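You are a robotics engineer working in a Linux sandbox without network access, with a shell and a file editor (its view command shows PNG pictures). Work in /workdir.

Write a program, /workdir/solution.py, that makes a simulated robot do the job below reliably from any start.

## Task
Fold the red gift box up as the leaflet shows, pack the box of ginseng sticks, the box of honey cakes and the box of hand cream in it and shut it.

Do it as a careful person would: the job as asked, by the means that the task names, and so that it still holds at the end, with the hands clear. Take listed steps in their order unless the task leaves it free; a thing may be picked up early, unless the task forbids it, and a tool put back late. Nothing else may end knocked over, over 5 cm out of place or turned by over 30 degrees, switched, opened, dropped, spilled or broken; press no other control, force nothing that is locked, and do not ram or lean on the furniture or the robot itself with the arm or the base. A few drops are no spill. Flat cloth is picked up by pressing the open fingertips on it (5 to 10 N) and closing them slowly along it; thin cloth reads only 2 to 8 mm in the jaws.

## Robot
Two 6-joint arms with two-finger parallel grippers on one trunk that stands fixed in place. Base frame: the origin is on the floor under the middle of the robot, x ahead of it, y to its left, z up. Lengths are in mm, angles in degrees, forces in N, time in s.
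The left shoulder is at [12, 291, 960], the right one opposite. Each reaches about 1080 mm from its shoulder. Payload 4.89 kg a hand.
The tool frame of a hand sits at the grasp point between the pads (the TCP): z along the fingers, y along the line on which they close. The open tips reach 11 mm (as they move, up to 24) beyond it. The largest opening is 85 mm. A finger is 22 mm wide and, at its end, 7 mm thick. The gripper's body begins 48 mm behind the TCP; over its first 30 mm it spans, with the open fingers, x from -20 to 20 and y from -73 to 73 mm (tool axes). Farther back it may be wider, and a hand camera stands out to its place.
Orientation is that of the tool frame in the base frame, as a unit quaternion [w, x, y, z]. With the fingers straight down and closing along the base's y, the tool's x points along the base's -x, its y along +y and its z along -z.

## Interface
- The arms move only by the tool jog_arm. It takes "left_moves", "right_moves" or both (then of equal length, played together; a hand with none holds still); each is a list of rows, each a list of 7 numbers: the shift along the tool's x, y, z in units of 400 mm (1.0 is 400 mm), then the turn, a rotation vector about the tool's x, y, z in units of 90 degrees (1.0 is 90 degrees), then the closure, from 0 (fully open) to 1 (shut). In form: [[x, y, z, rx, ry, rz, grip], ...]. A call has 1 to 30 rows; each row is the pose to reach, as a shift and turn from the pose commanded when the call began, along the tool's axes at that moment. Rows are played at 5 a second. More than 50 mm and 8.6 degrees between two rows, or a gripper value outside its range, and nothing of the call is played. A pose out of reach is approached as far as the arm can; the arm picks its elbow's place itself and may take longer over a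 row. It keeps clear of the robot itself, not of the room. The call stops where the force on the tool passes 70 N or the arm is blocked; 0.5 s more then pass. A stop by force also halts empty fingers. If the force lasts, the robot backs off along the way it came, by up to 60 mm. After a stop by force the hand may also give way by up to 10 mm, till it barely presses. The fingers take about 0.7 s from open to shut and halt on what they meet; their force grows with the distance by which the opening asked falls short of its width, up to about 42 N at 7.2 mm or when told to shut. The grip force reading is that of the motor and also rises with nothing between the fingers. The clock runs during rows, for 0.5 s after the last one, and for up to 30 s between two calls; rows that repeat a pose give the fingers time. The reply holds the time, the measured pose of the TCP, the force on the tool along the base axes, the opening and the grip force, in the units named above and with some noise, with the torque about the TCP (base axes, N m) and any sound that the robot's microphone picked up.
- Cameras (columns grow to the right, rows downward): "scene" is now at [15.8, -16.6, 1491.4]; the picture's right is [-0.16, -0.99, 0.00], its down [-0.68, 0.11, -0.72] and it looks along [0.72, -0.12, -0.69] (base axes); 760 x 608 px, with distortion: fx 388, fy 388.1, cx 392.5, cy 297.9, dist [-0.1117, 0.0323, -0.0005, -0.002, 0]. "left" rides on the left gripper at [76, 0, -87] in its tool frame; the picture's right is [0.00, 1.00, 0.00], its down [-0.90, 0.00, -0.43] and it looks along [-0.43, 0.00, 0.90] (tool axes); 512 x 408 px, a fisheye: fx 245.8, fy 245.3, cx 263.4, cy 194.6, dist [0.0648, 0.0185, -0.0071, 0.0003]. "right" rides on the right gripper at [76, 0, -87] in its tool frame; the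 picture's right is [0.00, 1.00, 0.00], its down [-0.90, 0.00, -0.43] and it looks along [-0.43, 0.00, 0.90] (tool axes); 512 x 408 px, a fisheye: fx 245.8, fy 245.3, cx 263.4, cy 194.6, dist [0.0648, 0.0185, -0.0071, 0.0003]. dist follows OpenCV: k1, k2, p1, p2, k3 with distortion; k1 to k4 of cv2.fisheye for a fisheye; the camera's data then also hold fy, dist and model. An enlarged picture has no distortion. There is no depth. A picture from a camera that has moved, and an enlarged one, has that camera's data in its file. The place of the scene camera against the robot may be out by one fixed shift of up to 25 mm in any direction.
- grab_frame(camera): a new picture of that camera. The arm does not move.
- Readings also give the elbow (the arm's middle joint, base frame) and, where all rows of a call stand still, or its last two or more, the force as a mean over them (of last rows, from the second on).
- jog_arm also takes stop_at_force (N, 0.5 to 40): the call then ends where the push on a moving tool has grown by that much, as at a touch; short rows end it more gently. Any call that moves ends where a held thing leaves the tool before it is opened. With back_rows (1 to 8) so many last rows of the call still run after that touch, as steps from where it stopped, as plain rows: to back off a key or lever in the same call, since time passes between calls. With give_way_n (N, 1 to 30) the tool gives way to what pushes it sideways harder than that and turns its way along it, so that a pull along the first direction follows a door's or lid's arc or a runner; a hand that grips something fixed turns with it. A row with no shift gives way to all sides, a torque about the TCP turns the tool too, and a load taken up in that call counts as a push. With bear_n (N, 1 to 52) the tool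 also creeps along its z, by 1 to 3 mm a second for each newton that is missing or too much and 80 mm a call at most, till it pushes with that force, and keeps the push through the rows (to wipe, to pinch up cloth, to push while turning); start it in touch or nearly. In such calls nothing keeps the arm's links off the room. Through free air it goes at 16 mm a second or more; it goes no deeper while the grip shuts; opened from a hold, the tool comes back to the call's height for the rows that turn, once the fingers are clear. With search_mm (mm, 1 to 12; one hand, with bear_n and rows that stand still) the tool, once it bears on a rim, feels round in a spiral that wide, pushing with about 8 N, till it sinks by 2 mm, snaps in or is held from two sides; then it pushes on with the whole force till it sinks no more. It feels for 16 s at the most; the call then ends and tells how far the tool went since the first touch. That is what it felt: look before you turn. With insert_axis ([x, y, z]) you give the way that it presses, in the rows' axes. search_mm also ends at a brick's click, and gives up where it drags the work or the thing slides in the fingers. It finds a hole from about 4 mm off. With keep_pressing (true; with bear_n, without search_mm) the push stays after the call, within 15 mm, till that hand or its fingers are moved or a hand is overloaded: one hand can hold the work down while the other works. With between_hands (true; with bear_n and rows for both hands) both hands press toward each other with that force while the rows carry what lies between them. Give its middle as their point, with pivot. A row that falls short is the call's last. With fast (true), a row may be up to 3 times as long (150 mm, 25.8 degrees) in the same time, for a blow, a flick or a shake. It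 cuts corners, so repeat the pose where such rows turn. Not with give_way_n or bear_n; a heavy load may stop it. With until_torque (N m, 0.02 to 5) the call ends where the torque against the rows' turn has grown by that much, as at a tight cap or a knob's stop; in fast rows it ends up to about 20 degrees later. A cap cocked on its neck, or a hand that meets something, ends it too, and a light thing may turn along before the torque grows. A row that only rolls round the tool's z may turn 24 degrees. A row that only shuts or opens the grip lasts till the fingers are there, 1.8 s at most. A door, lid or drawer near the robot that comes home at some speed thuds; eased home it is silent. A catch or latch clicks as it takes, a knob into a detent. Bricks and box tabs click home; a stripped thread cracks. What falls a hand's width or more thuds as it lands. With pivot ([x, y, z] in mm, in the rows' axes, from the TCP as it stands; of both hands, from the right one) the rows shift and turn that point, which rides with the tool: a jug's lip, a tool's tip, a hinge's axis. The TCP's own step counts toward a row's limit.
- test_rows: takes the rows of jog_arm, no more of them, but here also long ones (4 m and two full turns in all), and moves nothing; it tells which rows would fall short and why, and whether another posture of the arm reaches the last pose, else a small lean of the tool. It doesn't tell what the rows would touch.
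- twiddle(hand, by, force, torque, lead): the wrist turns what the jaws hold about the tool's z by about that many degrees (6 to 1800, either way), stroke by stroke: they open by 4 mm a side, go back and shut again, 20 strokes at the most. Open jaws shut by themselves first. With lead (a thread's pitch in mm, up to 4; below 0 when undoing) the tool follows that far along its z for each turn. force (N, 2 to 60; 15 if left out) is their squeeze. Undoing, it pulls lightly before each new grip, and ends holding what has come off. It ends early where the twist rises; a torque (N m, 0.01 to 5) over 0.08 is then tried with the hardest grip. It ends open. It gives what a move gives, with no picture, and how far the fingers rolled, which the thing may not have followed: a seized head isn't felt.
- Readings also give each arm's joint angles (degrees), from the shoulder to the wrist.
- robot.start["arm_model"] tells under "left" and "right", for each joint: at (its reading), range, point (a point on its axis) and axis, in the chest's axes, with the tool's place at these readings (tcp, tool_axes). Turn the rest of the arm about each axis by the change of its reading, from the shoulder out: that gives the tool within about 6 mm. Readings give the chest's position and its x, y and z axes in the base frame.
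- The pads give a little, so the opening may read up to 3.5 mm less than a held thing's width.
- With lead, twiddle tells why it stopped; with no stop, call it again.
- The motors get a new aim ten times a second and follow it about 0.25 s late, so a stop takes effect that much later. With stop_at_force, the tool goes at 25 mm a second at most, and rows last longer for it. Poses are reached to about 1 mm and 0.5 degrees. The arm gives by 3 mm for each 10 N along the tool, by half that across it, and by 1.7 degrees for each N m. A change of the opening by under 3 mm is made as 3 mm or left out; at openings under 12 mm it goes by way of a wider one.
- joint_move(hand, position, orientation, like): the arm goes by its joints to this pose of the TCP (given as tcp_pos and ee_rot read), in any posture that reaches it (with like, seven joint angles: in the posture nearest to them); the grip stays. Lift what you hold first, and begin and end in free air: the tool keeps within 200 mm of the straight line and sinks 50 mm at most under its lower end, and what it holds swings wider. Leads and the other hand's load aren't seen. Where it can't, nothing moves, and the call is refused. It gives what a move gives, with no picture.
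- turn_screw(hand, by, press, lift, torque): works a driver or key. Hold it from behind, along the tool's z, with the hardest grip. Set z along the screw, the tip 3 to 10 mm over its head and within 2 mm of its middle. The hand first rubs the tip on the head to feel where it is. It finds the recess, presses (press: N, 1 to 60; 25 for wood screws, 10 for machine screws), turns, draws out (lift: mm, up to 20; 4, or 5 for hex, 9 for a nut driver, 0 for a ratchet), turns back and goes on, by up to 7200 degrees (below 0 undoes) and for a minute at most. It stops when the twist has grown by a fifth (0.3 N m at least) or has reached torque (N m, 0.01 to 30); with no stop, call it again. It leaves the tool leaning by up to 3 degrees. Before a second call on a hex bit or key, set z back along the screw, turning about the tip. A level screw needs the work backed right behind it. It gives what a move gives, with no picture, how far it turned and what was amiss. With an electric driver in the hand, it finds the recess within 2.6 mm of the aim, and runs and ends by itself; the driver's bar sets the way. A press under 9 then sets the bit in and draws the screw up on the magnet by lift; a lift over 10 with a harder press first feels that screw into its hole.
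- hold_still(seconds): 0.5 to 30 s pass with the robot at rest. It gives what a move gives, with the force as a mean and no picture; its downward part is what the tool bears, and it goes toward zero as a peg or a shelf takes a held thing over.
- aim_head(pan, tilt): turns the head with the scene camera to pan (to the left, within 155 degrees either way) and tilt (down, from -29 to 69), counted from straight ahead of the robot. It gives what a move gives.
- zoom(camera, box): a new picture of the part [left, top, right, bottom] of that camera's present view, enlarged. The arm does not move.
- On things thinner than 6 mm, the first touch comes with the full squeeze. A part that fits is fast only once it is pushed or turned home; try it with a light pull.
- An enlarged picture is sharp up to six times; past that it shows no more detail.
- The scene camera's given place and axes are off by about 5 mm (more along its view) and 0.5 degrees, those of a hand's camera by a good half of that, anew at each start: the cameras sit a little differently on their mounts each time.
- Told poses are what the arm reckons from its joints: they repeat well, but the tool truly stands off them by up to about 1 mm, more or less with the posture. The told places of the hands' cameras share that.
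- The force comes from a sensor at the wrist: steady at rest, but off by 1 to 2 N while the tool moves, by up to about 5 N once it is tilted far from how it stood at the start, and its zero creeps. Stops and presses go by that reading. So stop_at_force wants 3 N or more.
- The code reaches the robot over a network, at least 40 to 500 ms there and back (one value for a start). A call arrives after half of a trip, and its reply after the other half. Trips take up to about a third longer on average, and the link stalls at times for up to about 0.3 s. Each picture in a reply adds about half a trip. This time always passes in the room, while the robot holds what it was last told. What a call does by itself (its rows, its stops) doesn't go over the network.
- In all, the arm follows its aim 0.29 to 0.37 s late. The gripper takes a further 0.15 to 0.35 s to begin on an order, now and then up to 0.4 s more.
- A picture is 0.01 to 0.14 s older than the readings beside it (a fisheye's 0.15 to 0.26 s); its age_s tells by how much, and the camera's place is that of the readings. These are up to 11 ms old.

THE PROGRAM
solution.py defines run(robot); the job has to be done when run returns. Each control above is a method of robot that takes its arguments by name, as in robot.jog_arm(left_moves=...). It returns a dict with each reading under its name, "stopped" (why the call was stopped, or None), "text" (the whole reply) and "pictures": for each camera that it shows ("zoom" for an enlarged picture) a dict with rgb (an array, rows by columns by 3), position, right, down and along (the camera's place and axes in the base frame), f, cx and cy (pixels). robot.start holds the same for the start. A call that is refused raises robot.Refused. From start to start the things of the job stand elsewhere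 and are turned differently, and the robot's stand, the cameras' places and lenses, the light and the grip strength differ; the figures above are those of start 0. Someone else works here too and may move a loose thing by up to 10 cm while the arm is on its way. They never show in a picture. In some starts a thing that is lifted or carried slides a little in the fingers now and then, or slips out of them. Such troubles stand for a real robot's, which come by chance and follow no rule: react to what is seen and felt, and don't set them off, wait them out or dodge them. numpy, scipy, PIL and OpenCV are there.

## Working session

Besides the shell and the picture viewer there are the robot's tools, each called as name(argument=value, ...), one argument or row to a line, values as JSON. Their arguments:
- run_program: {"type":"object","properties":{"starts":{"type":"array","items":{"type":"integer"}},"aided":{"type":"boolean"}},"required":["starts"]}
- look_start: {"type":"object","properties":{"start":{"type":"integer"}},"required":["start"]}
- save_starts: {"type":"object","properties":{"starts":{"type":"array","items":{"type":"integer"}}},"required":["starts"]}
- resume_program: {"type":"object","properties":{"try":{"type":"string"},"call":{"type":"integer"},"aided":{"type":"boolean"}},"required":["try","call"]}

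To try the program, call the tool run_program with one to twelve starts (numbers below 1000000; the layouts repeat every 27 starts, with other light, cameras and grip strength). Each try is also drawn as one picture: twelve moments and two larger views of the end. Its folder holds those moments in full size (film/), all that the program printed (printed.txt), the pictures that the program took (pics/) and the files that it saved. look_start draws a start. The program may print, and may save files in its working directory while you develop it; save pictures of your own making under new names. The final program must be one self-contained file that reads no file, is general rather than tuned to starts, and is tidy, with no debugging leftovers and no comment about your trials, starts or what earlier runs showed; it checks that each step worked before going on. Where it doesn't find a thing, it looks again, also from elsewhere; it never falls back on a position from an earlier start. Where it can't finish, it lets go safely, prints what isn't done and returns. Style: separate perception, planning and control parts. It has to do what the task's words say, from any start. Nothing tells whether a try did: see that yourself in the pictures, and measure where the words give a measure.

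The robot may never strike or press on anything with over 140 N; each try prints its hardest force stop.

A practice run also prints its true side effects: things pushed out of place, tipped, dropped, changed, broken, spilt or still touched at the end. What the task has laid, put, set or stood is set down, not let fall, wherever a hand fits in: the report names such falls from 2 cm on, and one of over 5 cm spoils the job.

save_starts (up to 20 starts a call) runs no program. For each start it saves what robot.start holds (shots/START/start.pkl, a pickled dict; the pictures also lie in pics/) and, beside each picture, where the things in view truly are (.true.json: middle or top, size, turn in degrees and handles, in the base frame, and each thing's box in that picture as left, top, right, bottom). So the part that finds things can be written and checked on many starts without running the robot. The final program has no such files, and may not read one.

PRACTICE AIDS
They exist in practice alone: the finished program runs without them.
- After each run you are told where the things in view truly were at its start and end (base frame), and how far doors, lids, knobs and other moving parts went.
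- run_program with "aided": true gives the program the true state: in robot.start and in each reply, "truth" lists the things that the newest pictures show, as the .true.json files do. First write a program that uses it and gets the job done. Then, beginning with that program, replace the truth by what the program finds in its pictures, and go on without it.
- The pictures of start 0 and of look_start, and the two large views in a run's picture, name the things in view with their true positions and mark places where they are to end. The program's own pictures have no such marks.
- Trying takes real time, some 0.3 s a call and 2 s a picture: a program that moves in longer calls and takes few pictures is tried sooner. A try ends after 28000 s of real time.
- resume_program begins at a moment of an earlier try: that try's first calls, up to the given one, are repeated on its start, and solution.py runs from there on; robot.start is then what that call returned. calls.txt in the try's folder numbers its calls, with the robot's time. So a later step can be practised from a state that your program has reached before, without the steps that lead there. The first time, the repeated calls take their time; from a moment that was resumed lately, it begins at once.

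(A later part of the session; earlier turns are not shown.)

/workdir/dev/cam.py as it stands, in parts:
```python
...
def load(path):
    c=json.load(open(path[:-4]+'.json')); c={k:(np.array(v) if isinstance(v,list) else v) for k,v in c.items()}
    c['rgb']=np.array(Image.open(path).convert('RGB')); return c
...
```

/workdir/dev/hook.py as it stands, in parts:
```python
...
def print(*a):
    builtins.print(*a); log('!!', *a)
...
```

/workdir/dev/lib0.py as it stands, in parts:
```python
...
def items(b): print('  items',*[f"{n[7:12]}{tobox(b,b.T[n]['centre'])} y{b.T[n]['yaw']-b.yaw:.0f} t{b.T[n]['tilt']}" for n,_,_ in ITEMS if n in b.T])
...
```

```bash
cd /workdir && cat src/e_job.py
```

```text
# ======================================================================================
# The job
# ======================================================================================

TRIES = 4


class Job:
    def __init__(self, robot):
        self.home = Box(WORKPLACE + ROUGH_TABLE_HEIGHT * Z, WORKPLACE_YAW)
        self.eyes, self.arms = Eyes(robot), Arms(robot, self.home)
        self.models = {hand: Arm(robot.start["arm_model"][name], robot.start["chest position"])
                       for hand, name in SIDE.items()}
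        self.held = None        # the hold that keeps the box still
        self.vacated = self.beside_tray()       # a free spot for a good
        self.failures = 0       # of the present step
        self.troubles = (Mishap, robot.Refused)

    @property
    def box(self):
        return self.arms.frame

    @box.setter
    def box(self, box):
        self.arms.frame = box

    def steps(self):
        steps = [("slide the blank to the workplace", self.place_blank), ("crease the front wall", self.crease_front),
                 ("raise the lid end", self.raise_back), ("fold up the front wall", self.fold_front),
                 ("fold up the back wall", self.fold_back)]
        steps += [(f"turn in the {SIDE[side]} {WALL[wall]} ear", partial(self.fold_ear, side, wall))
                  for side in (RIGHT, LEFT) for wall in WALL]
        steps += [("set the front and back walls upright", self.square_walls)]
        for side, name in SIDE.items():
            steps += [(f"raise the {name} outer wall", partial(self.lift_side, side)),
                      (f"lock the {name} inner wall", partial(self.tuck_side, side))]
        steps += [(f"pack the {good.name}", partial(self.pack, good)) for good in GOODS]
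        steps += [(f"turn in the {SIDE[side]} wing", partial(self.fold_wing, side)) for side in (RIGHT, LEFT)]
        return steps + [("crease the flap", self.crease_flap), ("shut the lid", self.shut_lid)]

    def attempt(self, name, step):
        for self.failures in range(TRIES):
            try:
                step()
                return True
            except self.troubles as trouble:
                print(f"Could not {name}: {trouble}")
                self.stand_clear()
        return False

    # --- Looking, holding and letting go.

    def look(self):
        self.box = self.eyes.track(self.box, {})

    def confirm(self, name, usual, least, low=0.0, high=None):
        """Measures the fold that has just been made."""
        self.box = self.eyes.track(self.box.folded({name: usual}), {name: (low, high or usual + 10)})
        if self.box.folds[name] < least:
            raise Mishap(f"the {name} panel is folded by only {self.box.folds[name]:.0f} degrees")

    def at_home(self, pose):
        return pose.in_base(self.home).in_frame(self.box)

    def is_home(self):
        return np.linalg.norm((self.box.origin - self.home.origin)[:2]) < 18 and abs(self.box.yaw - self.home.yaw) < 5

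    def watch(self, hand, *way):
        self.arms.go(hand, *way, self.at_home(watch_pose(hand)))

    def hold(self, hold):
        """Changes to this hold. Returns whether the box may have shifted."""
        if self.held is hold:
            return False
        if self.held and self.held.hand == hold.hand:
            self.lift_off(hold.clearance)
            self.arms.go(hold.hand, hold.pose.level(hold.clearance))
        else:
            self.let_go()
            self.come_over(hold.hand, hold.pose.level(130))
        self.held = hold
        self.arms.press(hold.hand, hold.pose, hold.force)
        return True

    def pinch(self, pinch):
        if self.held is pinch:
            return
        self.let_go()
        hand, pose = pinch
        self.arms.go(hand, pose.moved(hand * 60, -50, 90))
        self.come_over(hand, pose.backed(58))
        self.held = pinch
        if not self.arms.go(hand, pose.backed(23), pose, limit=8):
            raise Mishap("a finger has met the side wall")
        self.arms.set_gap(hand, 0)
        self.arms.go(hand, pose.opened(0).moved(z=-3), step=2)
        if not 5 < self.arms.gap(hand) < 15:
            raise Mishap("the side wall isn't between the fingers")
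        self.look()

    def come_over(self, hand, pose):
        """Brings the hand to a pose over the box, and makes sure that the box is still there."""
        for _ in range(3):
            self.arms.go(hand, pose)
            self.look()
            if np.linalg.norm(self.arms.pose(hand).tip - pose.tip) < 1.5:
                return
        self.arms.go(hand, pose)

    def lift_off(self, height):
        hand, pose = self.held.hand, self.arms.pose(self.held.hand)
        self.held = None
        self.arms.go(hand, pose.moved(z=14), step=5)
        self.arms.go(hand, pose.level(height))

    def let_go(self):
        held = self.held
        if isinstance(held, Pinch):
            self.held = None
            self.arms.set_gap(held.hand, held.pose.gap)
            self.arms.go(held.hand, held.pose.backed(58), held.pose.moved(held.hand * 140, -50, 90), step=25)
        elif held:
            self.lift_off(130)
        if held:
            self.watch(held.hand)

    def stand_clear(self):
        """Takes both hands away from the work, whatever state they are in."""
        def withdraw(hand):
            if self.arms.gap(hand) > self.arms.pose(hand).gap + 2:
                self.arms.set_gap(hand, min(self.arms.gap(hand) + 20, FULL_GAP))
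            pose = self.arms.pose(hand)
            if np.linalg.norm(pose.tip - self.at_home(watch_pose(hand)).tip) > 20:
                pose = pose.backed(50)
                height = OVER_LID if abs(pose.tip[0]) < 170 and self.box.folds["back"] > 60 else 150
                self.arms.go(hand, pose, pose.level(max(pose.tip[2], height)), step=15)

        free = [hand for hand in SIDE if not self.held or hand != self.held.hand]
        for action in [partial(move, hand) for hand in free for move in (withdraw, self.watch)] + [self.let_go]:
            for _ in range(2):
                try:
                    action()
                    break
                except self.troubles as trouble:
                    print(f"While taking the hands away: {trouble}")

    # --- The flat blank.

    def place_blank(self):
        self.box, view = self.eyes.find_blank(self.home.origin + 100 * X)
        diagonal = self.choose_diagonal(view)
        for _ in range(5):
            if self.slide(diagonal):
                break
        self.eyes.aim(self.box.to_base(vec(0, 60, 0)))
        self.arms.go_together({hand: [calibration_pose(hand)] for hand in SIDE})
        self.look()
        views = self.eyes.box_views(self.box)[:2]
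        if not self.is_home():
            raise Mishap("the blank has not come along")
        self.arms.go_together({hand: [self.at_home(watch_pose(hand))] for hand in SIDE})
        flat = Box(self.box.origin * (1, 1, 0) + self.home.origin * Z, self.box.yaw)
        self.box = self.eyes.calibrate(flat, views + self.eyes.box_views(flat)[:2])

    def choose_diagonal(self, view):
        """The pair of corners that both arms reach and that has most table round it."""
        def merit(diagonal):
            poses = {hand: cage_pose(hand, diagonal, 50, 12) for hand in SIDE}
            return (all(self.models[hand].reaches(pose.in_base(self.box)) for hand, pose in poses.items()),
                    min(table_share(view, seen.origin, [pose.level(0).in_base(seen).tip for pose in poses.values()])))

        seen = self.box
        self.arms.go_together({hand: [overview_pose(hand)] for hand in SIDE})
        self.look()
        return sorted((FRONT, BACK), key=merit, reverse=True)[self.failures // 2]

    def slide(self, diagonal):
        """The right hand pushes, and bears lightly on the table so as not to climb the card's edge.
        The left one moves away from the robot, where it would chatter, and only skims.
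        Returns False if a hand has ridden up on the card."""
        arms = self.arms

        def cage(height, slack):
            return {hand: [cage_pose(hand, diagonal, height, slack)] for hand in SIDE}

        for _ in range(3):
            arms.go_together(cage(45, 12))
            before = self.box
            self.look()
            if np.linalg.norm(self.box.origin - before.origin) < 6:
                break
        touch, zeros = arms.land({hand: way[0] for hand, way in cage(0, 12).items()}, 2.5)
        table = self.box.origin[2] + np.mean([arms.tip(hand)[2] for hand in SIDE])
        self.home = replace(self.home, origin=WORKPLACE + table * Z)
        skim = {hand: cage_pose(hand, diagonal, touch[hand] + (0.4 if hand == LEFT else -0.7)) for hand in SIDE}
        arms.go_together({hand: [pose] for hand, pose in skim.items()}, step=4)
        way, caged = slide_way(self.box), True
        while way and caged:
            leg, way = way[:12], way[12:]
            skim[LEFT] = skim[LEFT].moved(z=max(0, (arms.force(LEFT) - zeros[LEFT])[2] - 1) / STIFFNESS)
            arms.go_together({hand: [pose.in_base(place).in_frame(self.box) for place in leg]
                              for hand, pose in skim.items()})
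            self.box = leg[-1]
            caged = all(arms.tip(hand)[2] < touch[hand] + 2 for hand in SIDE)
        arms.go_together({hand: [cage_pose(hand, diagonal, touch[hand] + 4, 4)] for hand in SIDE})
        arms.go_together(cage(60, 6))
        return caged

    # --- Front and back walls.

    def crease_front(self):
        if not self.is_home():
            self.place_blank()
        self.hold(HOLD_FOR_CREASE)
        if not self.is_home():
            raise Mishap("the blank has been moved")
        self.look()
        squeeze = self.arms.bear_on_edge(RIGHT, front_edge_pose, 14 + self.failures, -Y)
        edge, off = partial(front_edge_pose, squeeze=squeeze), front_edge_pose(18, -10)
        self.arms.go(RIGHT, *arc(edge, 0, 42, 3), edge(42), edge(42))
        self.watch(RIGHT, *arc(edge, 42, 21, 3), front_edge_pose(18, 0), off, off.moved(z=60), off.moved(x=150, z=110))
        self.confirm("front", 16, 10)

    def raise_back(self):
        """Pressing the creased front wall flat tips the lid's end up, so that a finger gets under it."""
        lies_flat = self.box.folds["back"] < 12
        if lies_flat and self.failures:
            self.crease_front()
        start = 2.5 if lies_flat else self.box.folds["back"] - 8
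        under = under_wing_pose(start)
        self.arms.go(RIGHT, under.moved(x=57 if lies_flat else 90, z=100))
        self.hold(HOLD_TO_TIP if lies_flat else HOLD_FOR_LID)
        self.arms.go(RIGHT, self.arms.pose(RIGHT).moved(z=-100), under.moved(x=4), step=15)
        self.hold(HOLD_FOR_LID)
        self.arms.go(RIGHT, *arc(under_wing_pose, start, max(start, 20), 1.1), *arc(under_wing_pose, 20, 102, 5.2))
        self.arms.wait(5)
        self.watch(RIGHT, *arc(under_wing_pose, 102, 42, 6), under_wing_pose(42).moved(x=90, z=20))
        self.box = self.box.folded({"front": 11})
        self.confirm("back", 47, 36)

    def fold_front(self):
        self.hold(HOLD_FOR_FRONT)
        self.look()
        start = max(8, self.box.folds["front"] - 12)
        under, off = front_push_pose(start), front_release_pose(78)
        before = under.moved(18, -24)
        self.arms.go(RIGHT, before.moved(x=60, z=120), before.moved(z=20), before, under, step=30)
        self.arms.go(RIGHT, *arc(front_push_pose, start, 96, 5), *arc(front_push_pose, 96, 155, 3.3))
        self.arms.wait(8)
        self.watch(RIGHT, *arc(front_release_pose, 155, 78, 6.5), off.moved(25, -32, 55), off.moved(x=150, z=90))
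        self.box = self.box.folded({"left front ear": -21, "right front ear": -21})
        self.confirm("front", 88, 74)

    def fold_back(self):
        self.hold(HOLD_FOR_BACK)
        self.look()
        start = min(self.box.folds["back"] - 10, 65)
        behind = back_push_pose(start)
        self.arms.go(RIGHT, Pose(vec(280, 100, 130), upright(-60, 45, 10), 0.0), behind.moved(x=70, z=25), behind)
        self.arms.go(RIGHT, *arc(back_push_pose, start, 100, 5.4), *arc(back_push_pose, 100, 136, 3))
        self.arms.go(RIGHT, *arc(back_push_pose, 136, 157, 1.8))
        self.arms.wait(8)
        self.watch(RIGHT, *arc(back_push_pose, 157, 78, 3.5), back_push_pose(78).moved(x=90, z=30))
        self.box = self.box.folded({"front": 82, "left back ear": -17, "right back ear": -17})
        self.confirm("back", 88, 74, low=30)

    def fold_ear(self, side, wall):
        if self.hold(HOLD_FOR_BACK if side == RIGHT else HOLD_ASTRIDE[RIGHT]):
            self.look()
        push = partial(ear_push_pose, side, wall)
        outside, off = push(-10).moved(y=wall * 35), push(76)
        self.arms.go(side, outside.moved(x=side * 70, z=70), outside.moved(x=side * 30, z=20), outside)
        self.arms.go(side, *arc(push, -20, 90, 7.4), *arc(push, 90, 154, 4.3))
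        self.arms.wait(6)
        self.watch(side, *arc(push, 154, 76, 6.5), off.moved(x=side * 40, z=20), off.moved(x=side * 90, z=70))
        self.box = self.box.folded({WALL[wall]: 81})
        self.confirm(f"{SIDE[side]} {WALL[wall]} ear", 87, 65, low=-30)

    def square_walls(self):
        """Pushing the ears leaves the walls leaning out, where the ears would be in the side wall's way."""
        if self.hold(HOLD_ASTRIDE[RIGHT]):
            self.look()
        for wall in (BACK, FRONT):
            push = partial(wall_push_pose, LEFT, wall)
            self.arms.go(LEFT, push(68).moved(x=-90, z=30), push(68), *arc(push, 68, 95, 3.4), push(95), push(95))
            self.arms.go(LEFT, *arc(push, 95, 75, 4), push(75).moved(x=-90, z=30))
        self.watch(LEFT)
        self.box = self.box.folded({"back": 89})
        self.confirm("front", 89, 83, low=70, high=90)

    # --- Side walls.

    def lift_side(self, side):
        if self.hold(HOLD_ASTRIDE[-side]):
            self.look()
        squeeze = self.arms.bear_on_edge(side, partial(side_edge_pose, side), 8 + 2 * self.failures, side * X)
        lift = partial(side_lift_pose, side)
        self.arms.go(side, *arc(partial(side_edge_pose, side, squeeze=squeeze), 0, 45, 3))
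        self.arms.go(side, lift(20), step=5)
        self.arms.go(side, *arc(lift, 20, 100, 5), lift(100), lift(100))
        self.watch(side, *arc(lift, 100, 36, 8), lift(36).moved(x=side * 45, z=45))
        self.box = self.box.folded({f"{SIDE[side]} inner": 5})
        self.confirm(f"{SIDE[side]} outer", 42, 25)

    def tuck_side(self, side):
        arms = self.arms
        outer, strip, inner = (f"{SIDE[side]} {part}" for part in ("outer", "strip", "inner"))
        if self.hold(HOLD_ASTRIDE[-side]):
            self.look()
        if self.failures:
            sprung = self.box.folded({outer: 45, strip: 45, inner: 45})
            self.box = self.eyes.track(sprung, {inner: (-45, 135), outer: (20, 95)})
        clicks, stood = arms.clicks, self.box.folds[outer] > 80
        if not stood:
            self.bend_inner_wall(side, self.box.folds[outer], self.box.folds[strip] + self.box.folds[inner])
            self.squeeze_side(side)
        ears = [f"{SIDE[side]} {wall} ear" for wall in WALL.values()]
        self.box = self.box.folded(dict.fromkeys([outer, strip, inner, *ears, *WALL.values()], 90))
        arms.go(side, side_seat_pose(side, 120, 40).moved(y=-10))
        arms.set_gap(side, 0)
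        arms.go(side, side_seat_pose(side, 84, 0))
        arms.go(side, side_seat_pose(side, 67, 0), step=1.5)
        self.watch(side, side_seat_pose(side, 130, 0).moved(y=-10))
        if arms.clicks == clicks and not stood:
            raise Mishap("the tabs have not clicked")
        self.confirm(outer, 90, 83, low=30)

    def bend_inner_wall(self, side, outer, bend):
        arms, tuck = self.arms, partial(side_tuck_pose, side)
        if bend < 70:
            lift, bend = partial(side_raise_pose, side, max(bend - 10, 0)), max(bend + 7, 30)
            arms.go(side, lift(outer - 4).moved(x=side * 50, z=20), lift(outer - 4), *arc(lift, outer - 4, 97, 5))
        else:
            lift, bend = partial(side_catch_pose, side), 84
            arms.go(side, lift(outer - 6).backed(70), lift(outer - 6), *arc(lift, outer - 6, 90, 5))
        arms.go(side, tuck(bend), *arc(tuck, bend, 90, 6))
        arms.go(side, *arc(tuck, 90, 180, 3))

    def squeeze_side(self, side):
        """The tabs may wedge on the floor short of their slots; rocking the hand lifts them along."""
        for lean in (0, 9, 13, 16):
            self.arms.go(side, *[side_seat_pose(side, 24, 0, lean)] * 3, *[side_seat_pose(side, 24, 0)] * 2)
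            if self.arms.gap(side) < 12:
                break
        self.arms.set_gap(side, 40)

    # --- The goods.

    def pack(self, good):
        self.let_go()
        self.arms.go(RIGHT, self.at_home(ASIDE))
        self.look()
        layer = GOODS.index(good)
        if self.failures and self.lies_in_box(good, layer):
            return
        grasp, spot = self.pick_up(good, self.search_good(good))
        if grasp.skew or grasp.by_far_end:
            spot = self.beside_tray() if grasp.by_far_end else self.vacated
            self.put_down(grasp, spot)
            grasp, spot = self.pick_up(good, spot)
        self.vacated = spot
        try:
            self.put_in(grasp, release_pose(grasp, layer))
        except Mishap:
            if self.holds(good):
                self.take_back(grasp)
            raise
        self.arms.go(RIGHT, self.arms.pose(RIGHT).backed(100), step=20)
        if not self.lies_in_box(good, layer):
            raise Mishap("it isn't seen in the box")

    def beside_tray(self):
        return Spot(self.home.to_base(BESIDE_TRAY.middle), self.home.yaw + BESIDE_TRAY.heading)

    def put_in(self, grasp, release):
        self.carry(grasp, grasp.pose(1).moved(*(40 * Z - 30 * direction(grasp.heading))), *carry_way(grasp))
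        for _ in range(3):
            self.look()
            if np.linalg.norm(self.arms.pose(RIGHT).tip - carry_way(grasp)[-1].tip) < 10:
                break
            self.carry(grasp, carry_way(grasp)[-1])
        self.carry(grasp, release.moved(0, -7, 80), release.moved(0, -1.7, 20), step=15)
        self.arms.go(RIGHT, release, step=5, limit=5)
        self.arms.set_gap(RIGHT, grasp.good.width + 6)

    def take_back(self, grasp):
        here = self.arms.pose(RIGHT)
        way = [pose for pose in carry_way(grasp)[::-1] if pose.tip[0] > here.tip[0]]
        if way:
            self.carry(grasp, here.level(max(here.tip[2], way[0].tip[2]) + 15), *way, step=20)
        self.put_down(grasp, self.vacated)

    def lies_in_box(self, good, layer):
        height = CARD + (layer + 1) * GOOD_HEIGHT
        self.arms.go(RIGHT, self.at_home(ASIDE))
        if self.eyes.sees_in_box(good, self.box, height):
            return True
        self.arms.go(RIGHT, OVER_BOX)
        seen = self.eyes.sees_in_box(good, self.box, height, RIGHT)
        self.arms.go(RIGHT, self.at_home(ASIDE))
        return seen

    def pick_up(self, good, spot):
        arms = self.arms
        grasp, spot = self.close_in(good, spot)
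        if not arms.go(RIGHT, grasp.pose(), step=5, limit=6) and arms.tip(RIGHT)[2] > grasp.pose().tip[2] + 5:
            raise Mishap("a finger has come down on something")
        arms.go(RIGHT, *arc(grasp.pose, 0, 1, 0.12 if grasp.skew else 1), *[grasp.pose(1)] * 3)
        self.carry(grasp, grasp.pose(1).moved(z=15), step=8)
        return grasp, spot

    def close_in(self, good, spot):
        """Brings the open fingers just over the good, and looks at it again on the way and from there."""
        near = False
        for _ in range(8):
            grasp = plan_grasp(self.models[RIGHT], self.box, good, spot)
            self.arms.go(RIGHT, grasp.pose().moved(z=25) if near else grasp.hover())
            seen = self.eyes.spot_from_hand(RIGHT, good, spot.middle)
            if seen is None and not near:
                raise Mishap("it isn't under the hand")
            offset = np.linalg.norm(seen.middle - spot.middle) if seen else np.inf
            if near and offset < 6:
                return grasp, spot
            near, spot = offset < 12, seen or spot
        raise Mishap("it doesn't stay in its place")

    def search_good(self, good):
        top = self.home.origin + (TRAY_FLOOR + GOOD_HEIGHT) * Z
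        for shift in GOODS_SEARCH:
            spot = self.eyes.spot_from_head(good, top + shift, 330)
            if spot:
                return spot
        for shift in GOODS_SEARCH:
            self.arms.go(RIGHT, self.at_home(survey_pose(self.home.from_base(top + shift))))
            spot = self.eyes.spot_from_hand(RIGHT, good, top + shift)
            if spot:
                return spot
        raise Mishap("it is nowhere to be seen")

    def carry(self, grasp, *poses, **options):
        for pose in poses:
            self.arms.go(RIGHT, pose, **options)
            if not self.holds(grasp.good):
                raise Mishap("it isn't in the fingers")

    def holds(self, good):
        return self.arms.pose(RIGHT).gap < good.width and abs(self.arms.gap(RIGHT) - good.width + 1) < 4

    def put_down(self, grasp, spot):
        """Sets the good down at a free spot, to take it anew."""
        down = square_grasp(self.box, grasp.good, spot, grasp.pitch).pose(1).level(grasp.pose(1).tip[2])
        self.carry(grasp, down.moved(z=15), step=15)
        self.arms.go(RIGHT, down.moved(z=-TRAY_FLOOR), step=3, limit=4)
        self.arms.set_gap(RIGHT, grasp.good.width + 16)
        self.arms.go(RIGHT, self.arms.pose(RIGHT).moved(z=40))

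    # --- The lid.

    def fold_wing(self, side):
        if side == RIGHT:
            self.watch(RIGHT)
        self.pinch(PINCH[-side])
        push = partial(wing_push_pose, side)
        turned = Pose(vec(side * 260, -20, 170), upright(outward_of(side), 45, outward_of(side)), 56.0)
        self.arms.go(side, turned, push(-22).moved(x=side * 70, z=30), push(-22))
        self.arms.go(side, *arc(push, -22, 90, 5.6), *arc(push, 90, 163, 3.7))
        self.arms.wait(6)
        self.watch(side, *arc(push, 163, 84, 5.7), push(84).moved(x=side * 60, z=20))
        self.confirm(f"{SIDE[side]} wing", 96, 85, low=-10)

    def crease_flap(self):
        self.pinch(PINCH[RIGHT])
        start = self.box.folds["flap"] if self.box.folds["flap"] > 10 else 0
        wide = fork_pose(start).opened(36)
        self.arms.go(LEFT, BESIDE_LID, wide.backed(60), wide)
        self.arms.set_gap(LEFT, 7)
        self.arms.go(LEFT, *arc(fork_pose, start, 30, 2.5), *arc(fork_pose, 30, 84, 4.5))
        self.arms.wait(4)
        self.arms.go(LEFT, *arc(fork_pose, 84, 42, 4.2))
        self.arms.set_gap(LEFT, 36)
        self.watch(LEFT, self.arms.pose(LEFT).backed(55), BESIDE_LID)
        self.confirm("flap", 36, 22)

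    def shut_lid(self):
        arms = self.arms
        self.let_go()
        if self.failures:
            self.find_lid()
        if self.box.folds["lid"] > 20 and self.box.folds["flap"] < 80:
            self.reopen_lid()
        if self.box.folds["lid"] < 20:
            self.tuck_flap()
        else:
            self.come_over(LEFT, lid_push_pose(FLAP_INSIDE + 6).moved(z=50))
        self.push_lid(lid_push_pose(FLAP_INSIDE + 6), *arc(lid_push_pose, FLAP_INSIDE + 6, 93, 2))
        arms.wait(6)
        arms.go(LEFT, lid_push_pose(93).moved(z=20), step=4)
        self.watch(LEFT, lid_push_pose(93).moved(-150, 0, 90))
        self.box = self.box.folded({"left wing": 94, "right wing": 94})
        self.find_lid()
        if self.box.folds["lid"] < 75 or not self.lid_is_level():
            raise Mishap("it stands ajar")

    def tuck_flap(self):
        """The push on the flap would shift the box, so the right hand stands behind it."""
        arms, push, start = self.arms, partial(flap_push_pose, self.box.folds), self.box.folds["flap"]
        arms.go(LEFT, BESIDE_LID)
        self.come_over(LEFT, push(start).moved(z=30))
        arms.go(RIGHT, *WAY_BEHIND_BOX, step=25)
        arms.go(LEFT, push(start), *arc(push, start, 110, 4))
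        arms.go(LEFT, *arc(straddle_pose, LID_GIVE, 45, 2.5))
        self.push_lid(*arc(straddle_pose, 45, FLAP_INSIDE, 2.5),
                      *arc(lid_push_pose, FLAP_INSIDE, FLAP_INSIDE + 6, 0.75))
        self.watch(RIGHT, *WAY_BEHIND_BOX[::-1])

    def push_lid(self, *poses):
        if not self.arms.go(LEFT, *poses, limit=20):
            raise Mishap("the flap or a wing has caught on the rim")

    def reopen_lid(self):
        """For a flap that has come down outside the front wall."""
        self.hold(HOLD_ON_RIM)
        start, lift = self.box.folds["lid"] + 8, partial(lid_lift_pose, self.box.folds["flap"])
        self.arms.go(LEFT, lift(start).moved(x=-90), lift(start), *arc(lift, start, -34, 4))
        self.arms.wait(8)
        self.watch(LEFT, *arc(lift, -34, 10, 5), lift(10).moved(x=-110))
        self.let_go()
        self.find_lid()
        if self.box.folds["lid"] > 8:
            raise Mishap("the lid doesn't stay open")

    def find_lid(self):
        """The lid is either down with its flap inside, or has sprung up with it."""
        try:
            self.box = self.eyes.track(self.box.folded({"lid": 89, "flap": 90}), {"lid": (65, 95)})
        except Mishap:
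            self.box = self.eyes.track(self.box.folded({"lid": 54, "flap": 54}), {"lid": (-20, 80), "flap": (20, 78)})

    def lid_is_level(self):
        self.arms.go_together({hand: [low_watch_pose(hand)] for hand in SIDE})
        level = any(self.eyes.sees_past(hand, self.box.to_base(over_far_corner(hand))) for hand in SIDE)
        self.arms.go_together({hand: [self.at_home(watch_pose(hand))] for hand in SIDE})
        return level


def run(robot):
    job = Job(robot)
    steps = job.steps()
    for index, (name, step) in enumerate(steps):
        if not job.attempt(name, step):
            print("Not done: " + "; ".join(name for name, _ in steps[index:]))
            return
    print("The gift box is folded, packed and shut.")
```

resume_program(
  try="060_start540002",
  call=185,
  aided=true,
)

```text
start 540002: the program ran to its end; ended at 477 s after 43 calls; force stops 0; side effects: none; picture: runs/061_start540002/film.png
truly, at the start (base frame, mm): red gift box middle [718.0, -179.0, 726.0], turned -15.0 degrees; box of ginseng sticks middle [954.0, -453.0, 737.0], turned -36.0 degrees; red gift box inside top [719.0, -175.0, 728.0], turned -15.0 degrees; box of honey cakes middle [1008.0, -378.0, 737.0], turned -36.0 degrees; box of hand cream middle [1062.0, -304.0, 737.0], turned -36.0 degrees; red gift box left lid wing middle [656.0, 35.0, 726.0], turned to 0.0 degrees (shut 90.0, open 0.0); red gift box left back ear middle [625.0, -56.0, 726.0], turned to 0.0 degrees (shut 90.0, open 0.0); red gift box left front ear middle [576.0, -240.0, 726.0], turned to -0.0 degrees (shut 90.0, open 0.0); red gift box left inner wall middle [508.0, -124.0, 726.0], turned to 0.0 degrees (shut 90.0, open 0.0); red gift box left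 wall top middle [547.0, -134.0, 726.0], turned to 0.0 degrees (shut 90.0, open 0.0); red gift box left outer wall middle [586.0, -145.0, 726.0], turned to -0.0 degrees (shut 90.0, open 0.0); red gift box lid middle [767.0, 6.0, 726.0], turned to -0.0 degrees (shut 90.0, open 0.0); red gift box back wall middle [743.0, -86.0, 726.0], turned to -0.0 degrees (shut 90.0, open 0.0); red gift box front wall middle [693.0, -272.0, 726.0], turned to 0.0 degrees (shut 90.0, open 0.0); red gift box tuck flap middle [790.0, 94.0, 726.0], turned to -0.0 degrees (shut 90.0, open 0.0); red gift box right lid wing middle [878.0, -24.0, 726.0], turned to 0.0 degrees (shut 90.0, open 0.0)
truly, at the end (base frame, mm): red gift box middle [578.0, 57.0, 726.0], turned -89.0 degrees; box of ginseng sticks middle [954.0, -453.0, 737.0], turned -36.0 degrees; red gift box inside top [582.0, 57.0, 728.0], turned -89.0 degrees; box of honey cakes middle [1008.0, -378.0, 737.0], turned -36.0 degrees; box of hand cream middle [1062.0, -304.0, 737.0], turned -36.0 degrees; red gift box left wall top middle [575.0, 204.0, 787.0], turned to 32.5 degrees (shut 90.0, open 0.0); red gift box right inner wall middle [583.0, -160.0, 727.0], turned to -0.0 degrees (shut 90.0, open 0.0); red gift box right lid wing middle [643.0, -57.0, 859.0], turned to 2.2 degrees (shut 90.0, open 0.0); red gift box left lid wing middle [639.0, 173.0, 859.0], turned to 1.3 degrees (shut 90.0, open 0.0); red gift box left inner wall middle [576.0, 171.0, 807.0], turned to 71.3 degrees (shut 90.0, open 0.0); red gift box right wall top middle [582.0, -120.0, 727.0], turned to 0.2 degrees (shut 90.0, open 0.0); red gift box left outer wall middle [575.0, 179.0, 755.0], turned to 49.9 degrees (shut 90.0, open 0.0); red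 gift box right front ear middle [547.0, -39.0, 763.0], turned to 89.1 degrees (shut 90.0, open 0.0); red gift box right outer wall middle [581.0, -79.0, 727.0], turned to 0.0 degrees (shut 90.0, open 0.0); red gift box left front ear middle [543.0, 152.0, 763.0], turned to 86.3 degrees (shut 90.0, open 0.0); red gift box right back ear middle [614.0, -39.0, 764.0], turned to 85.9 degrees (shut 90.0, open 0.0)
truly, parts that move: red gift box left lid wing turns from 90 (shut) to 0 (open) degrees: 0 at the start, 0 to 1.4 on the way, 1.3 at the end; red gift box left back ear turns from 90 (shut) to 0 (open) degrees: 0 at the start, -38.4 to 147.6 on the way, 86.1 at the end; red gift box left front ear turns from 90 (shut) to 0 (open) degrees: -0 at the start, -40.9 to 146.3 on the way, 86.3 at the end; red gift box left inner wall turns from 90 (shut) to 0 (open) degrees: 0 at the start, 0 to 122.1 on the way, 71.3 at the end; red gift box left wall top turns from 90 (shut) to 0 (open) degrees: 0 at the start, -0.7 to 58.8 on the way, 32.5 at the end; red gift box left outer wall turns from 90 (shut) to 0 (open) degrees: -0 at the start, -0.1 to 90.4 on the way, 49.9 at the end; red gift box lid turns from 90 (shut) to 0 (open) degrees: -0 at the start, -1.9 to 7 on the way, 0.3 at the end; red gift box back wall turns from 90 (shut) to 0 (open) degrees: -0 at the start, -0.8 to 150.8 on the way, 87.8 at the end
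Could not lock the left inner wall: the tabs have not clicked
Could not lock the left inner wall: the gift box can't be made out
Could not lock the left inner wall: the gift box can't be made out
Could not lock the left inner wall: the gift box can't be made out
Not done: lock the left inner wall; raise the right outer wall; lock the right inner wall; pack the box of ginseng sticks; pack the box of honey cakes; pack the box of hand cream; turn in the right wing; turn in the left wing; crease the flap; shut the lid
```

```bash
cd /workdir && cat runs/061*/log.txt | cut -c1-260; echo; grep -n "def side_" -A22 src/c_plan.py | head -170
```

```text
RESUME (np.float64(0.05140038910358536), '/workdir/runs/051_start222', 11)
== STEP 11 after call 185 t=390.4 real=923: lock the left inner wall
#186 bend_inner_wall:4 l[-116.6    2.2  103.6] F[-1.7  2.   1. ] g70 r[93.5  3.1  2.6] F[ 0.9 -0.8 25.3] g58 | F=88 lfe=89 lbe=89 lo=88 ls=4 li=17 rfe=89 rbe=86 BOX[2.1 3.3 1.1]y1t0 ginse[517.5 363.5  12.1]y53t0 honey[443.8 419.2  12.1]y53t0 hand [371.1 474.9 
#187 bend_inner_wall:8 l[-70.    1.6  71.5] F[-0.2  2.6  2.3] g64 r[93.5  3.1  2.6] F[ 0.8 -0.7 25.5] g58 | ls=25 li=66 
#188 bend_inner_wall:9 l[-92.8   0.4  21.2] F[ 2.2 -0.1  0.4] g12 r[93.1  3.   3.4] F[ 0.7 -1.3  4.7] g54 | ls=54 li=122 row 30 (left hand): the held thing left the tool; the commanded 
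#189 bend_inner_wall:9 l[-92.8   0.2  21.2] F[ 1.1 -0.4  0. ] g12 r[91.7  2.4  2.5] F[ 2.4 11.5 25.9] g58 | B=88 
#190 recover_aims:3 l[-92.9   0.1  21.2] F[ 1.2 -0.6  0.3] g12 r[91.9  2.1  2.5] F[ 3. 11. 27.] g57 |  
#191 bend_inner_wall:9 l[-93.7   0.4  21.7] F[1.4 0.9 0.4] g12 r[91.5  1.4  3.6] F[-0.3 -1.8  4.4] g54 |  row 1 (left hand): the held thing left the tool; the commanded p
#192 bend_inner_wall:9 l[-93.9   0.1  21.4] F[0.8 0.8 0.2] g12 r[91.3  1.   3.4] F[ 1.5  5.6 29.1] g57 |  
#193 recover_aims:3 l[-93.9  -0.1  21.4] F[1.  0.6 0.3] g12 r[90.8  1.3  2.8] F[ 0.   6.8 26.8] g58 |  
#194 bend_inner_wall:9 l[-94.1   0.2  22. ] F[ 3.1 -0.5 -1.8] g11 r[90.9  1.1  2.9] F[ 1.   6.7 26.3] g58 |  
#195 squeeze_side:3 l[-94.6  -0.3  23.7] F[2.2 0.5 0.1] g9 r[90.7  1.   3. ] F[ 0.8  6.4 26.4] g58 | ls=59 
#196 squeeze_side:16 l[-95.7  -0.2  24.3] F[1.9 0.6 0.5] g40 r[90.8  0.9  2.9] F[ 0.7  6.2 26.3] g58 | ls=48 li=115 
#197 tuck_side:14 l[-95.8 -10.2 120.2] F[0.1 0.7 0.2] g40 r[90.7  0.9  2.9] F[ 0.7  6.3 25.8] g58 | lfe=86 lbe=86 ls=33 li=72 
#198 tuck_side:15 l[-95.6 -10.4 119.7] F[-0.2  0.9  0.1] g0 r[90.7  0.8  2.9] F[ 0.6  5.8 26.3] g58 |  
#199 tuck_side:16 l[-95.6  -0.4  84.4] F[0.7 0.4 1.1] g0 r[90.7  0.8  2.8] F[ 0.7  5.9 26.7] g58 | lo=51 li=78 
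#200 tuck_side:17 l[-95.6  -0.3  76.9] F[-2.2 -6.4 23.8] g0 r[90.8  0.8  2.8] F[ 0.5  6.8 25.5] g58 | li=84 
#201 watch:1 r[90.7  0.7  2.8] F[ 1.5  5.2 26.7] g58 |  
!! Could not lock the left inner wall: the tabs have not clicked
#202 watch:1 r[90.7  0.7  2.9] F[ 0.5  5.3 26.5] g58 |  
#203 lift_off:3 r[91.6 -2.5  4. ] F[1.4 0.3 1.1] g53 |  BOX[0.  0.3 1.1]y-0t0 row 3 (right hand): the held thing left the tool; the commanded 
#204 recover_aims:3 r[91.7 -2.5  4.1] F[1.3 0.5 1.2] g52 |  
#205 lift_off:3 r[90.8 -3.4  4.4] F[1.5 0.6 5.6] g53 |  
#206 lift_off:4 r[ 90.   -3.9 129.3] F[ 0.5 -0.  -0.5] g55 |  
#207 watch:1 | li=71 
#208 come_over:3 r[ 91.5  -2.3 129.6] F[ 0.3  0.3 -0.4] g55 |  
  LOOK#211 2.8s FAILED
!! Could not lock the left inner wall: the gift box can't be made out
#212 watch:1 r[ 91.3  -2.2 129.6] F[ 0.2  0.5 -0.1] g55 |  
#213 withdraw:7 r[ 89.6  -7.6 300. ] F[ 0.1 -0.3 -1.1] g55 |  
#214 watch:1 |  
#215 come_over:3 r[ 90.7  -2.4 129.5] F[ 0.4  0.3 -0.2] g55 |  
  LOOK#218 2.7s FAILED
!! Could not lock the left inner wall: the gift box can't be made out
#219 watch:1 r[ 90.8  -2.5 129.5] F[ 0.5  0.2 -0.2] g55 |  
#220 withdraw:7 r[ 89.8  -7.7 299.7] F[ 0.2  0.1 -1. ] g55 |  
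#221 watch:1 |  
#222 come_over:3 r[ 91.5  -2.3 129.6] F[ 0.2 -0.1 -0.8] g54 |  
  LOOK#225 2.5s FAILED
!! Could not lock the left inner wall: the gift box can't be made out
#226 watch:1 r[ 91.5  -2.3 129.6] F[ 0.3 -0.2 -0.6] g54 |  
#227 withdraw:7 r[ 89.4  -7.6 299.5] F[ 0.2  0.1 -0.9] g54 |  
#228 watch:1 |  
!! Not done: lock the left inner wall; raise the right outer wall; lock the right inner wall; pack the box of ginseng sticks; pack the box of honey cakes; pack the box of hand cream; turn in the right wing; turn in the left wing; crease the flap; shut the lid
== END call 228 real=1115

268:def side_axes(side, lean, forward=6.0):
269-    return turn(X, forward) @ upright(-90, lean, outward_of(side))
270-
271-
272:def side_edge_pose(side, angle, squeeze):
273-    """A pad pressed on the inner wall's edge, which it lifts by friction."""
274-    radius = 77 - squeeze
275-    point = vec(side * (177 + radius * cosd(angle) + 1.2 * sind(angle)), 0,
276-                CARD / 2 + radius * sind(angle) - 1.2 * cosd(angle))
277-    return pad_at(point, side_axes(side, 7 + 0.9 * angle, min(0.3 * angle, 6)), 36, side * X)
278-
279-
280:def side_lift_pose(side, angle):
281-    """The same pad, now under the inner wall, turning both walls about the outer one's hinge."""
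282-    radius = np.interp(angle, [20, 45], [121, 126])
283-    point = vec(side * (SIDE_X + radius * cosd(angle)), 0, CARD / 2 + radius * sind(angle))
284-    return pad_at(point, side_axes(side, np.interp(angle, [45, 100], [45, 25])), 36, side * X)
285-
286-
287-def inner_wall_point(side, outer, bend, length, outside):
288-    """A point on the inner wall, which is bent against the outer one at both edges of the strip between them."""
289-    reach = 75 * direction(outer) + 6.8 * direction(outer + bend / 2) + length * direction(outer + bend)
290-    x, z, _ = reach + outside * direction(outer + bend - 90)
291-    return vec(side * (SIDE_X + x), 0, CARD / 2 + z)
292-
293-
294:def side_raise_pose(side, bend, outer):
295-    """The back of the inner finger behind both walls."""
296-    lean = np.interp(outer, [45, 100], [45, 35])
297-    point = inner_wall_point(side, outer, bend, 46, 0) + PAD_THICKNESS * vec(side * cosd(lean), 0, -sind(lean))
298-    return pad_at(point, side_axes(side, lean), 70, -side * X)
299-
300-
301:def side_catch_pose(side, outer):
302-    """For an inner wall that is bent over already: the outer finger raises the outer wall."""
303-    point = vec(side * (SIDE_X + 62 * cosd(outer) + 2 * sind(outer)), 0, CARD / 2 + 62 * sind(outer) - 2 * cosd(outer))
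304-    return pad_at(point, side_axes(side, np.interp(outer, [40, 90], [55, 25])), FULL_GAP, side * X)
305-
306-
307:def side_tuck_pose(side, bend):
308-    """The inner finger takes the inner wall over and down; the other one backs the outer wall."""
309-    lean = np.interp(bend, [30, 60, 90, 110, 150, 180], [33, 25, 20, 17, 6, 0])
310-    point = inner_wall_point(side, 90, bend, 54, CARD / 2 + PAD_THICKNESS * max(0, cosd(bend + lean)))
311-    return pad_at(point, side_axes(side, lean), min(70, (SIDE_X + 2 - side * point[0]) / cosd(lean)), -side * X)
312-
313-
314:def side_seat_pose(side, height, gap, lean=0.0):
315-    return Pose(vec(side * (95 - lean / 3), 0, height), side_axes(side, lean), gap)
316-
317-
318-# --- The lid with its wings and its flap.
319-
320-OVER_LID = 300.0
321-BESIDE_LID = Pose(vec(-230, -20, OVER_LID), upright(180), 36.0)
322-BEHIND_BOX = end_at(vec(10, WALL_Y + CARD / 2, 35), Y, from_side(RIGHT, BACK, 58, 45))
323-WAY_BEHIND_BOX = [BEHIND_BOX.moved(170, 20, 50), BEHIND_BOX.moved(30, 20, 10), BEHIND_BOX]
324-LID_GIVE = 8.0          # how far the lid leans while the flap is being bent
325-FLAP_INSIDE = 70.0      # the lid's angle at which the flap's end is well under the rim
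326-
327-
328-def wing_push_pose(side, angle):
329-    """The front finger pushes the wing; from the square on, the other one backs the lid."""
330-    point = vec(side * (WING_X + 48 * cosd(angle) + 1.5 * sind(angle)),
331-                WALL_Y - 48 * sind(angle) + 1.5 * cosd(angle) + np.interp(angle, [80, 100], [7, 0]), RIM_Z + 62)
332-    swing = np.interp(angle, [0, 70], [20, 0])
333-    axes = aimed(slanted(60, swing) * (side, 1, 1), direction(swing + 90) * (side, 1, 1), -Z)
334-    gap = np.interp(angle, [80, 95], [56, WALL_Y + 2.5 - point[1]])
335-    return pad_at(point + axes[:, 0] * PAD_HALF_WIDTH, axes, gap, -Y)
336-
```

```bash
cd /workdir && cat tmp/mkstate.py; python3 - <<'E'
import pickle,numpy as np
S=pickle.load(open('runs/060_start540002/state11.pkl','rb'))
print({k:v for k,v in S.items() if k in('t','tcp','n','held','box','home','mounts','clicks')})
E
sed -n '180,200p' runs/060_start540002/calls.txt | cut -c1-200; cat src/d_control.py
```

```text
exec(open('/workdir/dev/replay.py').read())
exec(open('/workdir/src/d_control.py').read())
run='/workdir/runs/060_start540002'; F=sorted(glob.glob(run+'/pics/*.png')); z=[i for i,f in enumerate(F) if 'zoom' in f][0]
print([os.path.basename(f) for f in F[z-6:z+1]])
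P=lambda n:pic(glob.glob(run+f'/pics/{n}_*.png')[0])
# home height from the left camera at the watch pose
home=Box(WORKPLACE+725*Z,-90.); w=watch_pose(LEFT).in_base(home); p=P(221)
ref=looks('050_start218'); S=pickle.load(open('/workdir/runs/050_start218/state11.pkl','rb')); rp=views([l for l in ref if l['n']==190][0])[0].picture
print(p['position'],rp['position'],S['home'][0])
home.origin[2]=S['home'][0][2]+p['position'][2]-rp['position'][2]
E_=Eyes(None); cam=lambda f:'scene' if 'zoom' in f else f.split('_')[-1][:-4]
V=[View(cam(f),pic(f),np.zeros(6)) for f in F[z-4:z]]
E_.box_views=lambda b:V[:2]; b=E_.track(Box(home.origin+(-3,-4,0),-89),{}); b=Box(b.origin*(1,1,0)+home.origin*Z,b.yaw)
E_.close_up=lambda pts:View('scene',pic(F[z]),E_.mounts['scene']); b=E_.calibrate(b,V); print(b.origin,b.yaw,E_.mounts)
b=Box(vec(580,54,home.origin[2]),-89,dict(S['box'][2])); b=b.folded({'left outer':42,'left inner':5,'left strip':0})
V=[View(c,P(n),E_.mounts[c]) for c,n in (('left',221),('right',222),('scene',223))]; E_.box_views=lambda b:V
b=E_.track(b,{'left outer':(0,52)}); print(b.origin,b.yaw,{k:round(v) for k,v in b.folds.items()},support(V,b)); print({k:round(v) for k,v in S['box'][2].items()})
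A=lambda p:(p.tcp,p.axes,p.gap); h=HOLD_ASTRIDE[RIGHT].pose.moved(z=-30/3.6).in_base(b)
sc=pic([f for f in F if 'scene' in f][-1]); st=pickle.load(open('/workdir/shots/2/start.pkl','rb'))
S.update(t=390.4,tcp=h.tcp,n=185,T={},home=(home.origin,home.yaw,home.folds),box=(b.origin,b.yaw,b.folds),mounts=E_.mounts,scene=dict(sc,rgb=None),aims={LEFT:A(watch_pose(LEFT).in_base(home)),RIGHT:A(h)},unsure=set(),clicks=0,model=st['arm_model'],chest=st['chest position'])
pickle.dump(S,open(run+'/state11.pkl','wb')); print(S['held'])
{'t': 390.4, 'tcp': array([581.18315267, -37.51302731, 741.27551468]), 'n': 185, 'home': (array([585.        ,  60.        , 724.28329189]), -90.0, {'floor': 0.0, 'front': 0.0, 'back': 0.0, 'lid': 0.0, 'flap': 0.0, 'left front ear': 0.0, 'left back ear': 0.0, 'left wing': 0.0, 'left outer': 0.0, 'left strip': 0.0, 'left inner': 0.0, 'right front ear': 0.0, 'right back ear': 0.0, 'right wing': 0.0, 'right outer': 0.0, 'right strip': 0.0, 'right inner': 0.0}), 'box': (array([582.22797763,  54.04006929, 724.28329189]), np.float64(-88.06685136160615), {'floor': 0.0, 'front': np.float64(87.91389217754158), 'back': np.float64(89.4512686164839), 'lid': np.float64(-0.01957598269444208), 'flap': np.float64(-0.6410621503948777), 'left front ear': np.float64(85.25991419744476), 'left back ear': np.float64(87.43683430967155), 'left wing': np.float64(-0.37760043004045607), 'left outer': np.float64(44.579040807781126), 'left strip': np.float64(0.9236264402014193), 'left inner': np.float64(5.845278442537948), 'right front ear': np.float64(87.38784424328378), 'right back ear': np.float64(86.62622231685683), 'right wing': np.float64(1.879293952891455), 'right outer': np.float64(-1.4628145479672892), 'right strip': np.float64(1.8651472760879446), 'right inner': np.float64(1.6577163439621836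)}), 'held': 6, 'mounts': {'scene': array([-14.98581835,  15.96595835,   5.53268233,  -0.50157114,
         0.10728168,   0.24236551]), 'left': array([-0.89333771,  1.02964483,  1.62559008, -0.09263078, -0.21624538,
        0.12952565]), 'right': array([-1.11004392,  1.83456758, -0.73613115,  0.29843931, -0.54167089,
        0.17364075])}, 'clicks': 0}
180 381.9 s jog_arm
181 386.3 s jog_arm
182 389.7 s jog_arm
183 389.9 s grab_frame
184 390.1 s grab_frame
185 390.4 s zoom
186 396.6 s jog_arm
187 399.6 s jog_arm
188 406.5 s jog_arm
189 408.3 s jog_arm
190 409.9 s jog_arm
191 411.3 s jog_arm
192 412.9 s jog_arm
193 413.9 s jog_arm
194 417.1 s jog_arm
195 419.5 s jog_arm
196 420.5 s jog_arm
197 422.0 s jog_arm
198 423.1 s hold_still
199 424.2 s jog_arm
200 426.6 s jog_arm


# ======================================================================================
# Control
# ======================================================================================

ROWS_PER_CALL = 30
SHIFT_UNIT, TURN_UNIT = 400.0, 90.0
STIFFNESS = 3.3     # N/mm along the tool


class Aim(NamedTuple):
    """What a row of jog_arm commands, in the base frame."""
    tcp: np.ndarray
    axes: np.ndarray
    gap: float


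def rows_between(start, aims, step):
    """Aims no more than `step` mm and 8 degrees apart, from `start` through the given ones."""
    rows = []
    for aim in aims:
        swing = Rotation.from_matrix(start.axes.T @ aim.axes).as_rotvec()
        count = int(max(np.linalg.norm(aim.tcp - start.tcp) / step, np.degrees(np.linalg.norm(swing)) / 8)) + 1
        for share in np.arange(1, count + 1) / count:
            rows.append(Aim(start.tcp + share * (aim.tcp - start.tcp),
                            start.axes @ Rotation.from_rotvec(share * swing).as_matrix(),
                            start.gap + share * (aim.gap - start.gap)))
        start = aim
    return rows


def jog_row(start, aim):
    shift = start.axes.T @ (aim.tcp - start.tcp) / SHIFT_UNIT
    swing = Rotation.from_matrix(start.axes.T @ aim.axes).as_rotvec(degrees=True) / TURN_UNIT
    return [float(v) for v in (*shift, *swing, np.clip(1 - aim.gap / FULL_GAP, 0, 1))]


class Arms:
    """Moves the hands through poses given in `frame`, and reads what they feel in that frame."""

    def __init__(self, robot, frame):
        self.robot, self.frame = robot, frame
        self.reading, self.clicks = robot.start, 0
        self.aims = {hand: self.measured(hand, min(self.gap(hand), FULL_GAP)) for hand in SIDE}
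        self.unsure = set()     # hands whose commanded pose was lost in a stop

    def read(self, hand, name):
        return np.array(self.reading[f"{SIDE[hand]}_{name}"], float)

    def measured(self, hand, gap):
        axes = Rotation.from_quat(np.roll(self.read(hand, "ee_rot"), -1)).as_matrix()
        return Aim(self.read(hand, "tcp_pos"), axes, gap)

    def in_frame(self, aim):
        return Pose(aim.tcp + aim.axes[:, 2] * tip_reach(aim.gap), aim.axes, aim.gap).in_frame(self.frame)

    def pose(self, hand):
        return self.in_frame(self.aims[hand])

    def tip(self, hand):
        return self.in_frame(self.measured(hand, self.aims[hand].gap)).tip

    def gap(self, hand):
        return float(self.read(hand, "finger_gap"))

    def force(self, hand):
        averaged = f"{SIDE[hand]}_mean force" in self.reading
        return self.read(hand, "mean force" if averaged else "contact_force") @ self.frame.axes

    def is_loaded(self, hand):
        return np.linalg.norm(self.force(hand)) > 3.5

    def take(self, reply):
        self.reading = reply
        self.clicks += sum(line.count("click") for line in reply["text"].splitlines() if line.startswith("heard"))

    def wait(self, seconds):
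        self.take(self.robot.hold_still(seconds=seconds))

    def go(self, hand, *poses, **options):
        return self.go_together({hand: poses}, **options)

    def go_together(self, ways, step=40.0, limit=None):
        """Returns False if the push grew by `limit` on the way. Any other hindrance is a mishap."""
        ways = {hand: [Aim(pose.tcp, pose.axes, pose.gap) for pose in (p.in_base(self.frame) for p in way)]
                for hand, way in ways.items()}
        while any(ways.values()):
            self.recover_aims()
            ways = {hand: rows_between(self.aims[hand], way, step) for hand, way in ways.items() if way}
            resting = {hand: [aim] for hand, aim in self.aims.items() if hand not in ways and self.is_loaded(hand)}
            count = min(max(map(len, ways.values())), ROWS_PER_CALL)
            played, stop = self.play({hand: (way + way[-1:] * count)[:count] for hand, way in ways.items()}, limit)
            touched = "as much as was asked" in stop
            if stop and not touched and "left the tool" not in stop:
                raise Mishap(stop)
            if stop and resting:
                self.play(resting)
            if touched:
                return False
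            ways = {hand: way[min(played, len(way) - bool(stop)):] for hand, way in ways.items()}
        return True

    def play(self, rows, limit=None):
        """One call of jog_arm. Returns how many rows were played, and why it stopped if it did.
        A stop makes the robot forget what both hands were aiming at."""
        moves = {f"{SIDE[hand]}_moves": [jog_row(self.aims[hand], aim) for aim in aims] for hand, aims in rows.items()}
        self.take(self.robot.jog_arm(**moves, **({"stop_at_force": limit} if limit else {})))
        shortfall = re.search(r"\w+ hand out of reach.*", self.reading["text"])
        stop = self.reading["stopped"] or (shortfall[0] if shortfall else "")
        row = re.search(r"row (\d+)", stop)
        played = int(row[1]) if row else max(map(len, rows.values()))
        self.aims.update({hand: aims[played - 1] for hand, aims in rows.items()})
        if stop:
            self.aims = {hand: self.measured(hand, aim.gap) for hand, aim in self.aims.items()}
            self.unsure = set(SIDE)
        return played, stop

    def recover_aims(self):
        """A hand at rest in free air stands where it is commanded."""
        if not all(map(self.is_loaded, self.unsure)):
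            self.wait(0.5)
            for hand in [hand for hand in self.unsure if not self.is_loaded(hand)]:
                self.aims[hand] = self.measured(hand, self.aims[hand].gap)
                self.unsure.remove(hand)

    def set_gap(self, hand, gap):
        self.go(hand, *[self.pose(hand).opened(gap)] * 4)

    def press(self, hand, contact, force):
        """Bears down with the force where the fingers are expected to touch at the pose `contact`."""
        zero = self.force(hand)
        self.go(hand, contact.moved(z=6))
        pose = contact.moved(z=-force / 3.6)
        for _ in range(4):
            self.go(hand, pose, step=3)
            excess = self.force(hand) - zero - force * Z
            if np.linalg.norm(excess) < 0.12 * force + 1:
                break
            pose = pose.moved(*(excess / STIFFNESS))

    def land(self, poses, force):
        """Lowers the hands till each bears on the table with about that force.
        Returns for each the height at which it begins to touch, and the force reading in free air."""
        self.go_together({hand: [pose.level(7)] * 3 for hand, pose in poses.items()})
        zeros = {hand: self.force(hand) for hand in poses}
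        heights = dict.fromkeys(poses, 2.0)
        for _ in range(8):
            self.go_together({hand: [pose.level(heights[hand])] * 4 for hand, pose in poses.items()}, step=3)
            loads = {hand: (self.force(hand) - zeros[hand])[2] for hand in poses}
            touch = {hand: heights[hand] + loads[hand] / STIFFNESS for hand in poses}
            if all(abs(load - force) < 1.2 for load in loads.values()):
                return touch, zeros
            heights = {hand: touch[hand] - (1.8 if loads[hand] < 0.8 else force / STIFFNESS) for hand in poses}
        raise Mishap("the fingers find no table")

    def bear_on_edge(self, hand, pose_at, force, outward):
        """Presses a pad on an edge of the flat card. Returns the squeeze that gives the force."""
        clear = pose_at(0, -8)
        self.go(hand, clear.moved(z=100))
        touch, zeros = self.land({hand: clear}, 3.5)
        lift, squeeze = touch[hand] - 3 / STIFFNESS - clear.tip[2], force / 2.5
        for _ in range(6):
            self.go(hand, pose_at(0, squeeze).moved(z=lift), step=3)
            missing = force - (self.force(hand) - zeros[hand]) @ outward
            if missing < 1:
                return squeeze
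            squeeze += min(4, missing / 1.6)
        raise Mishap("the pad finds no edge")
```

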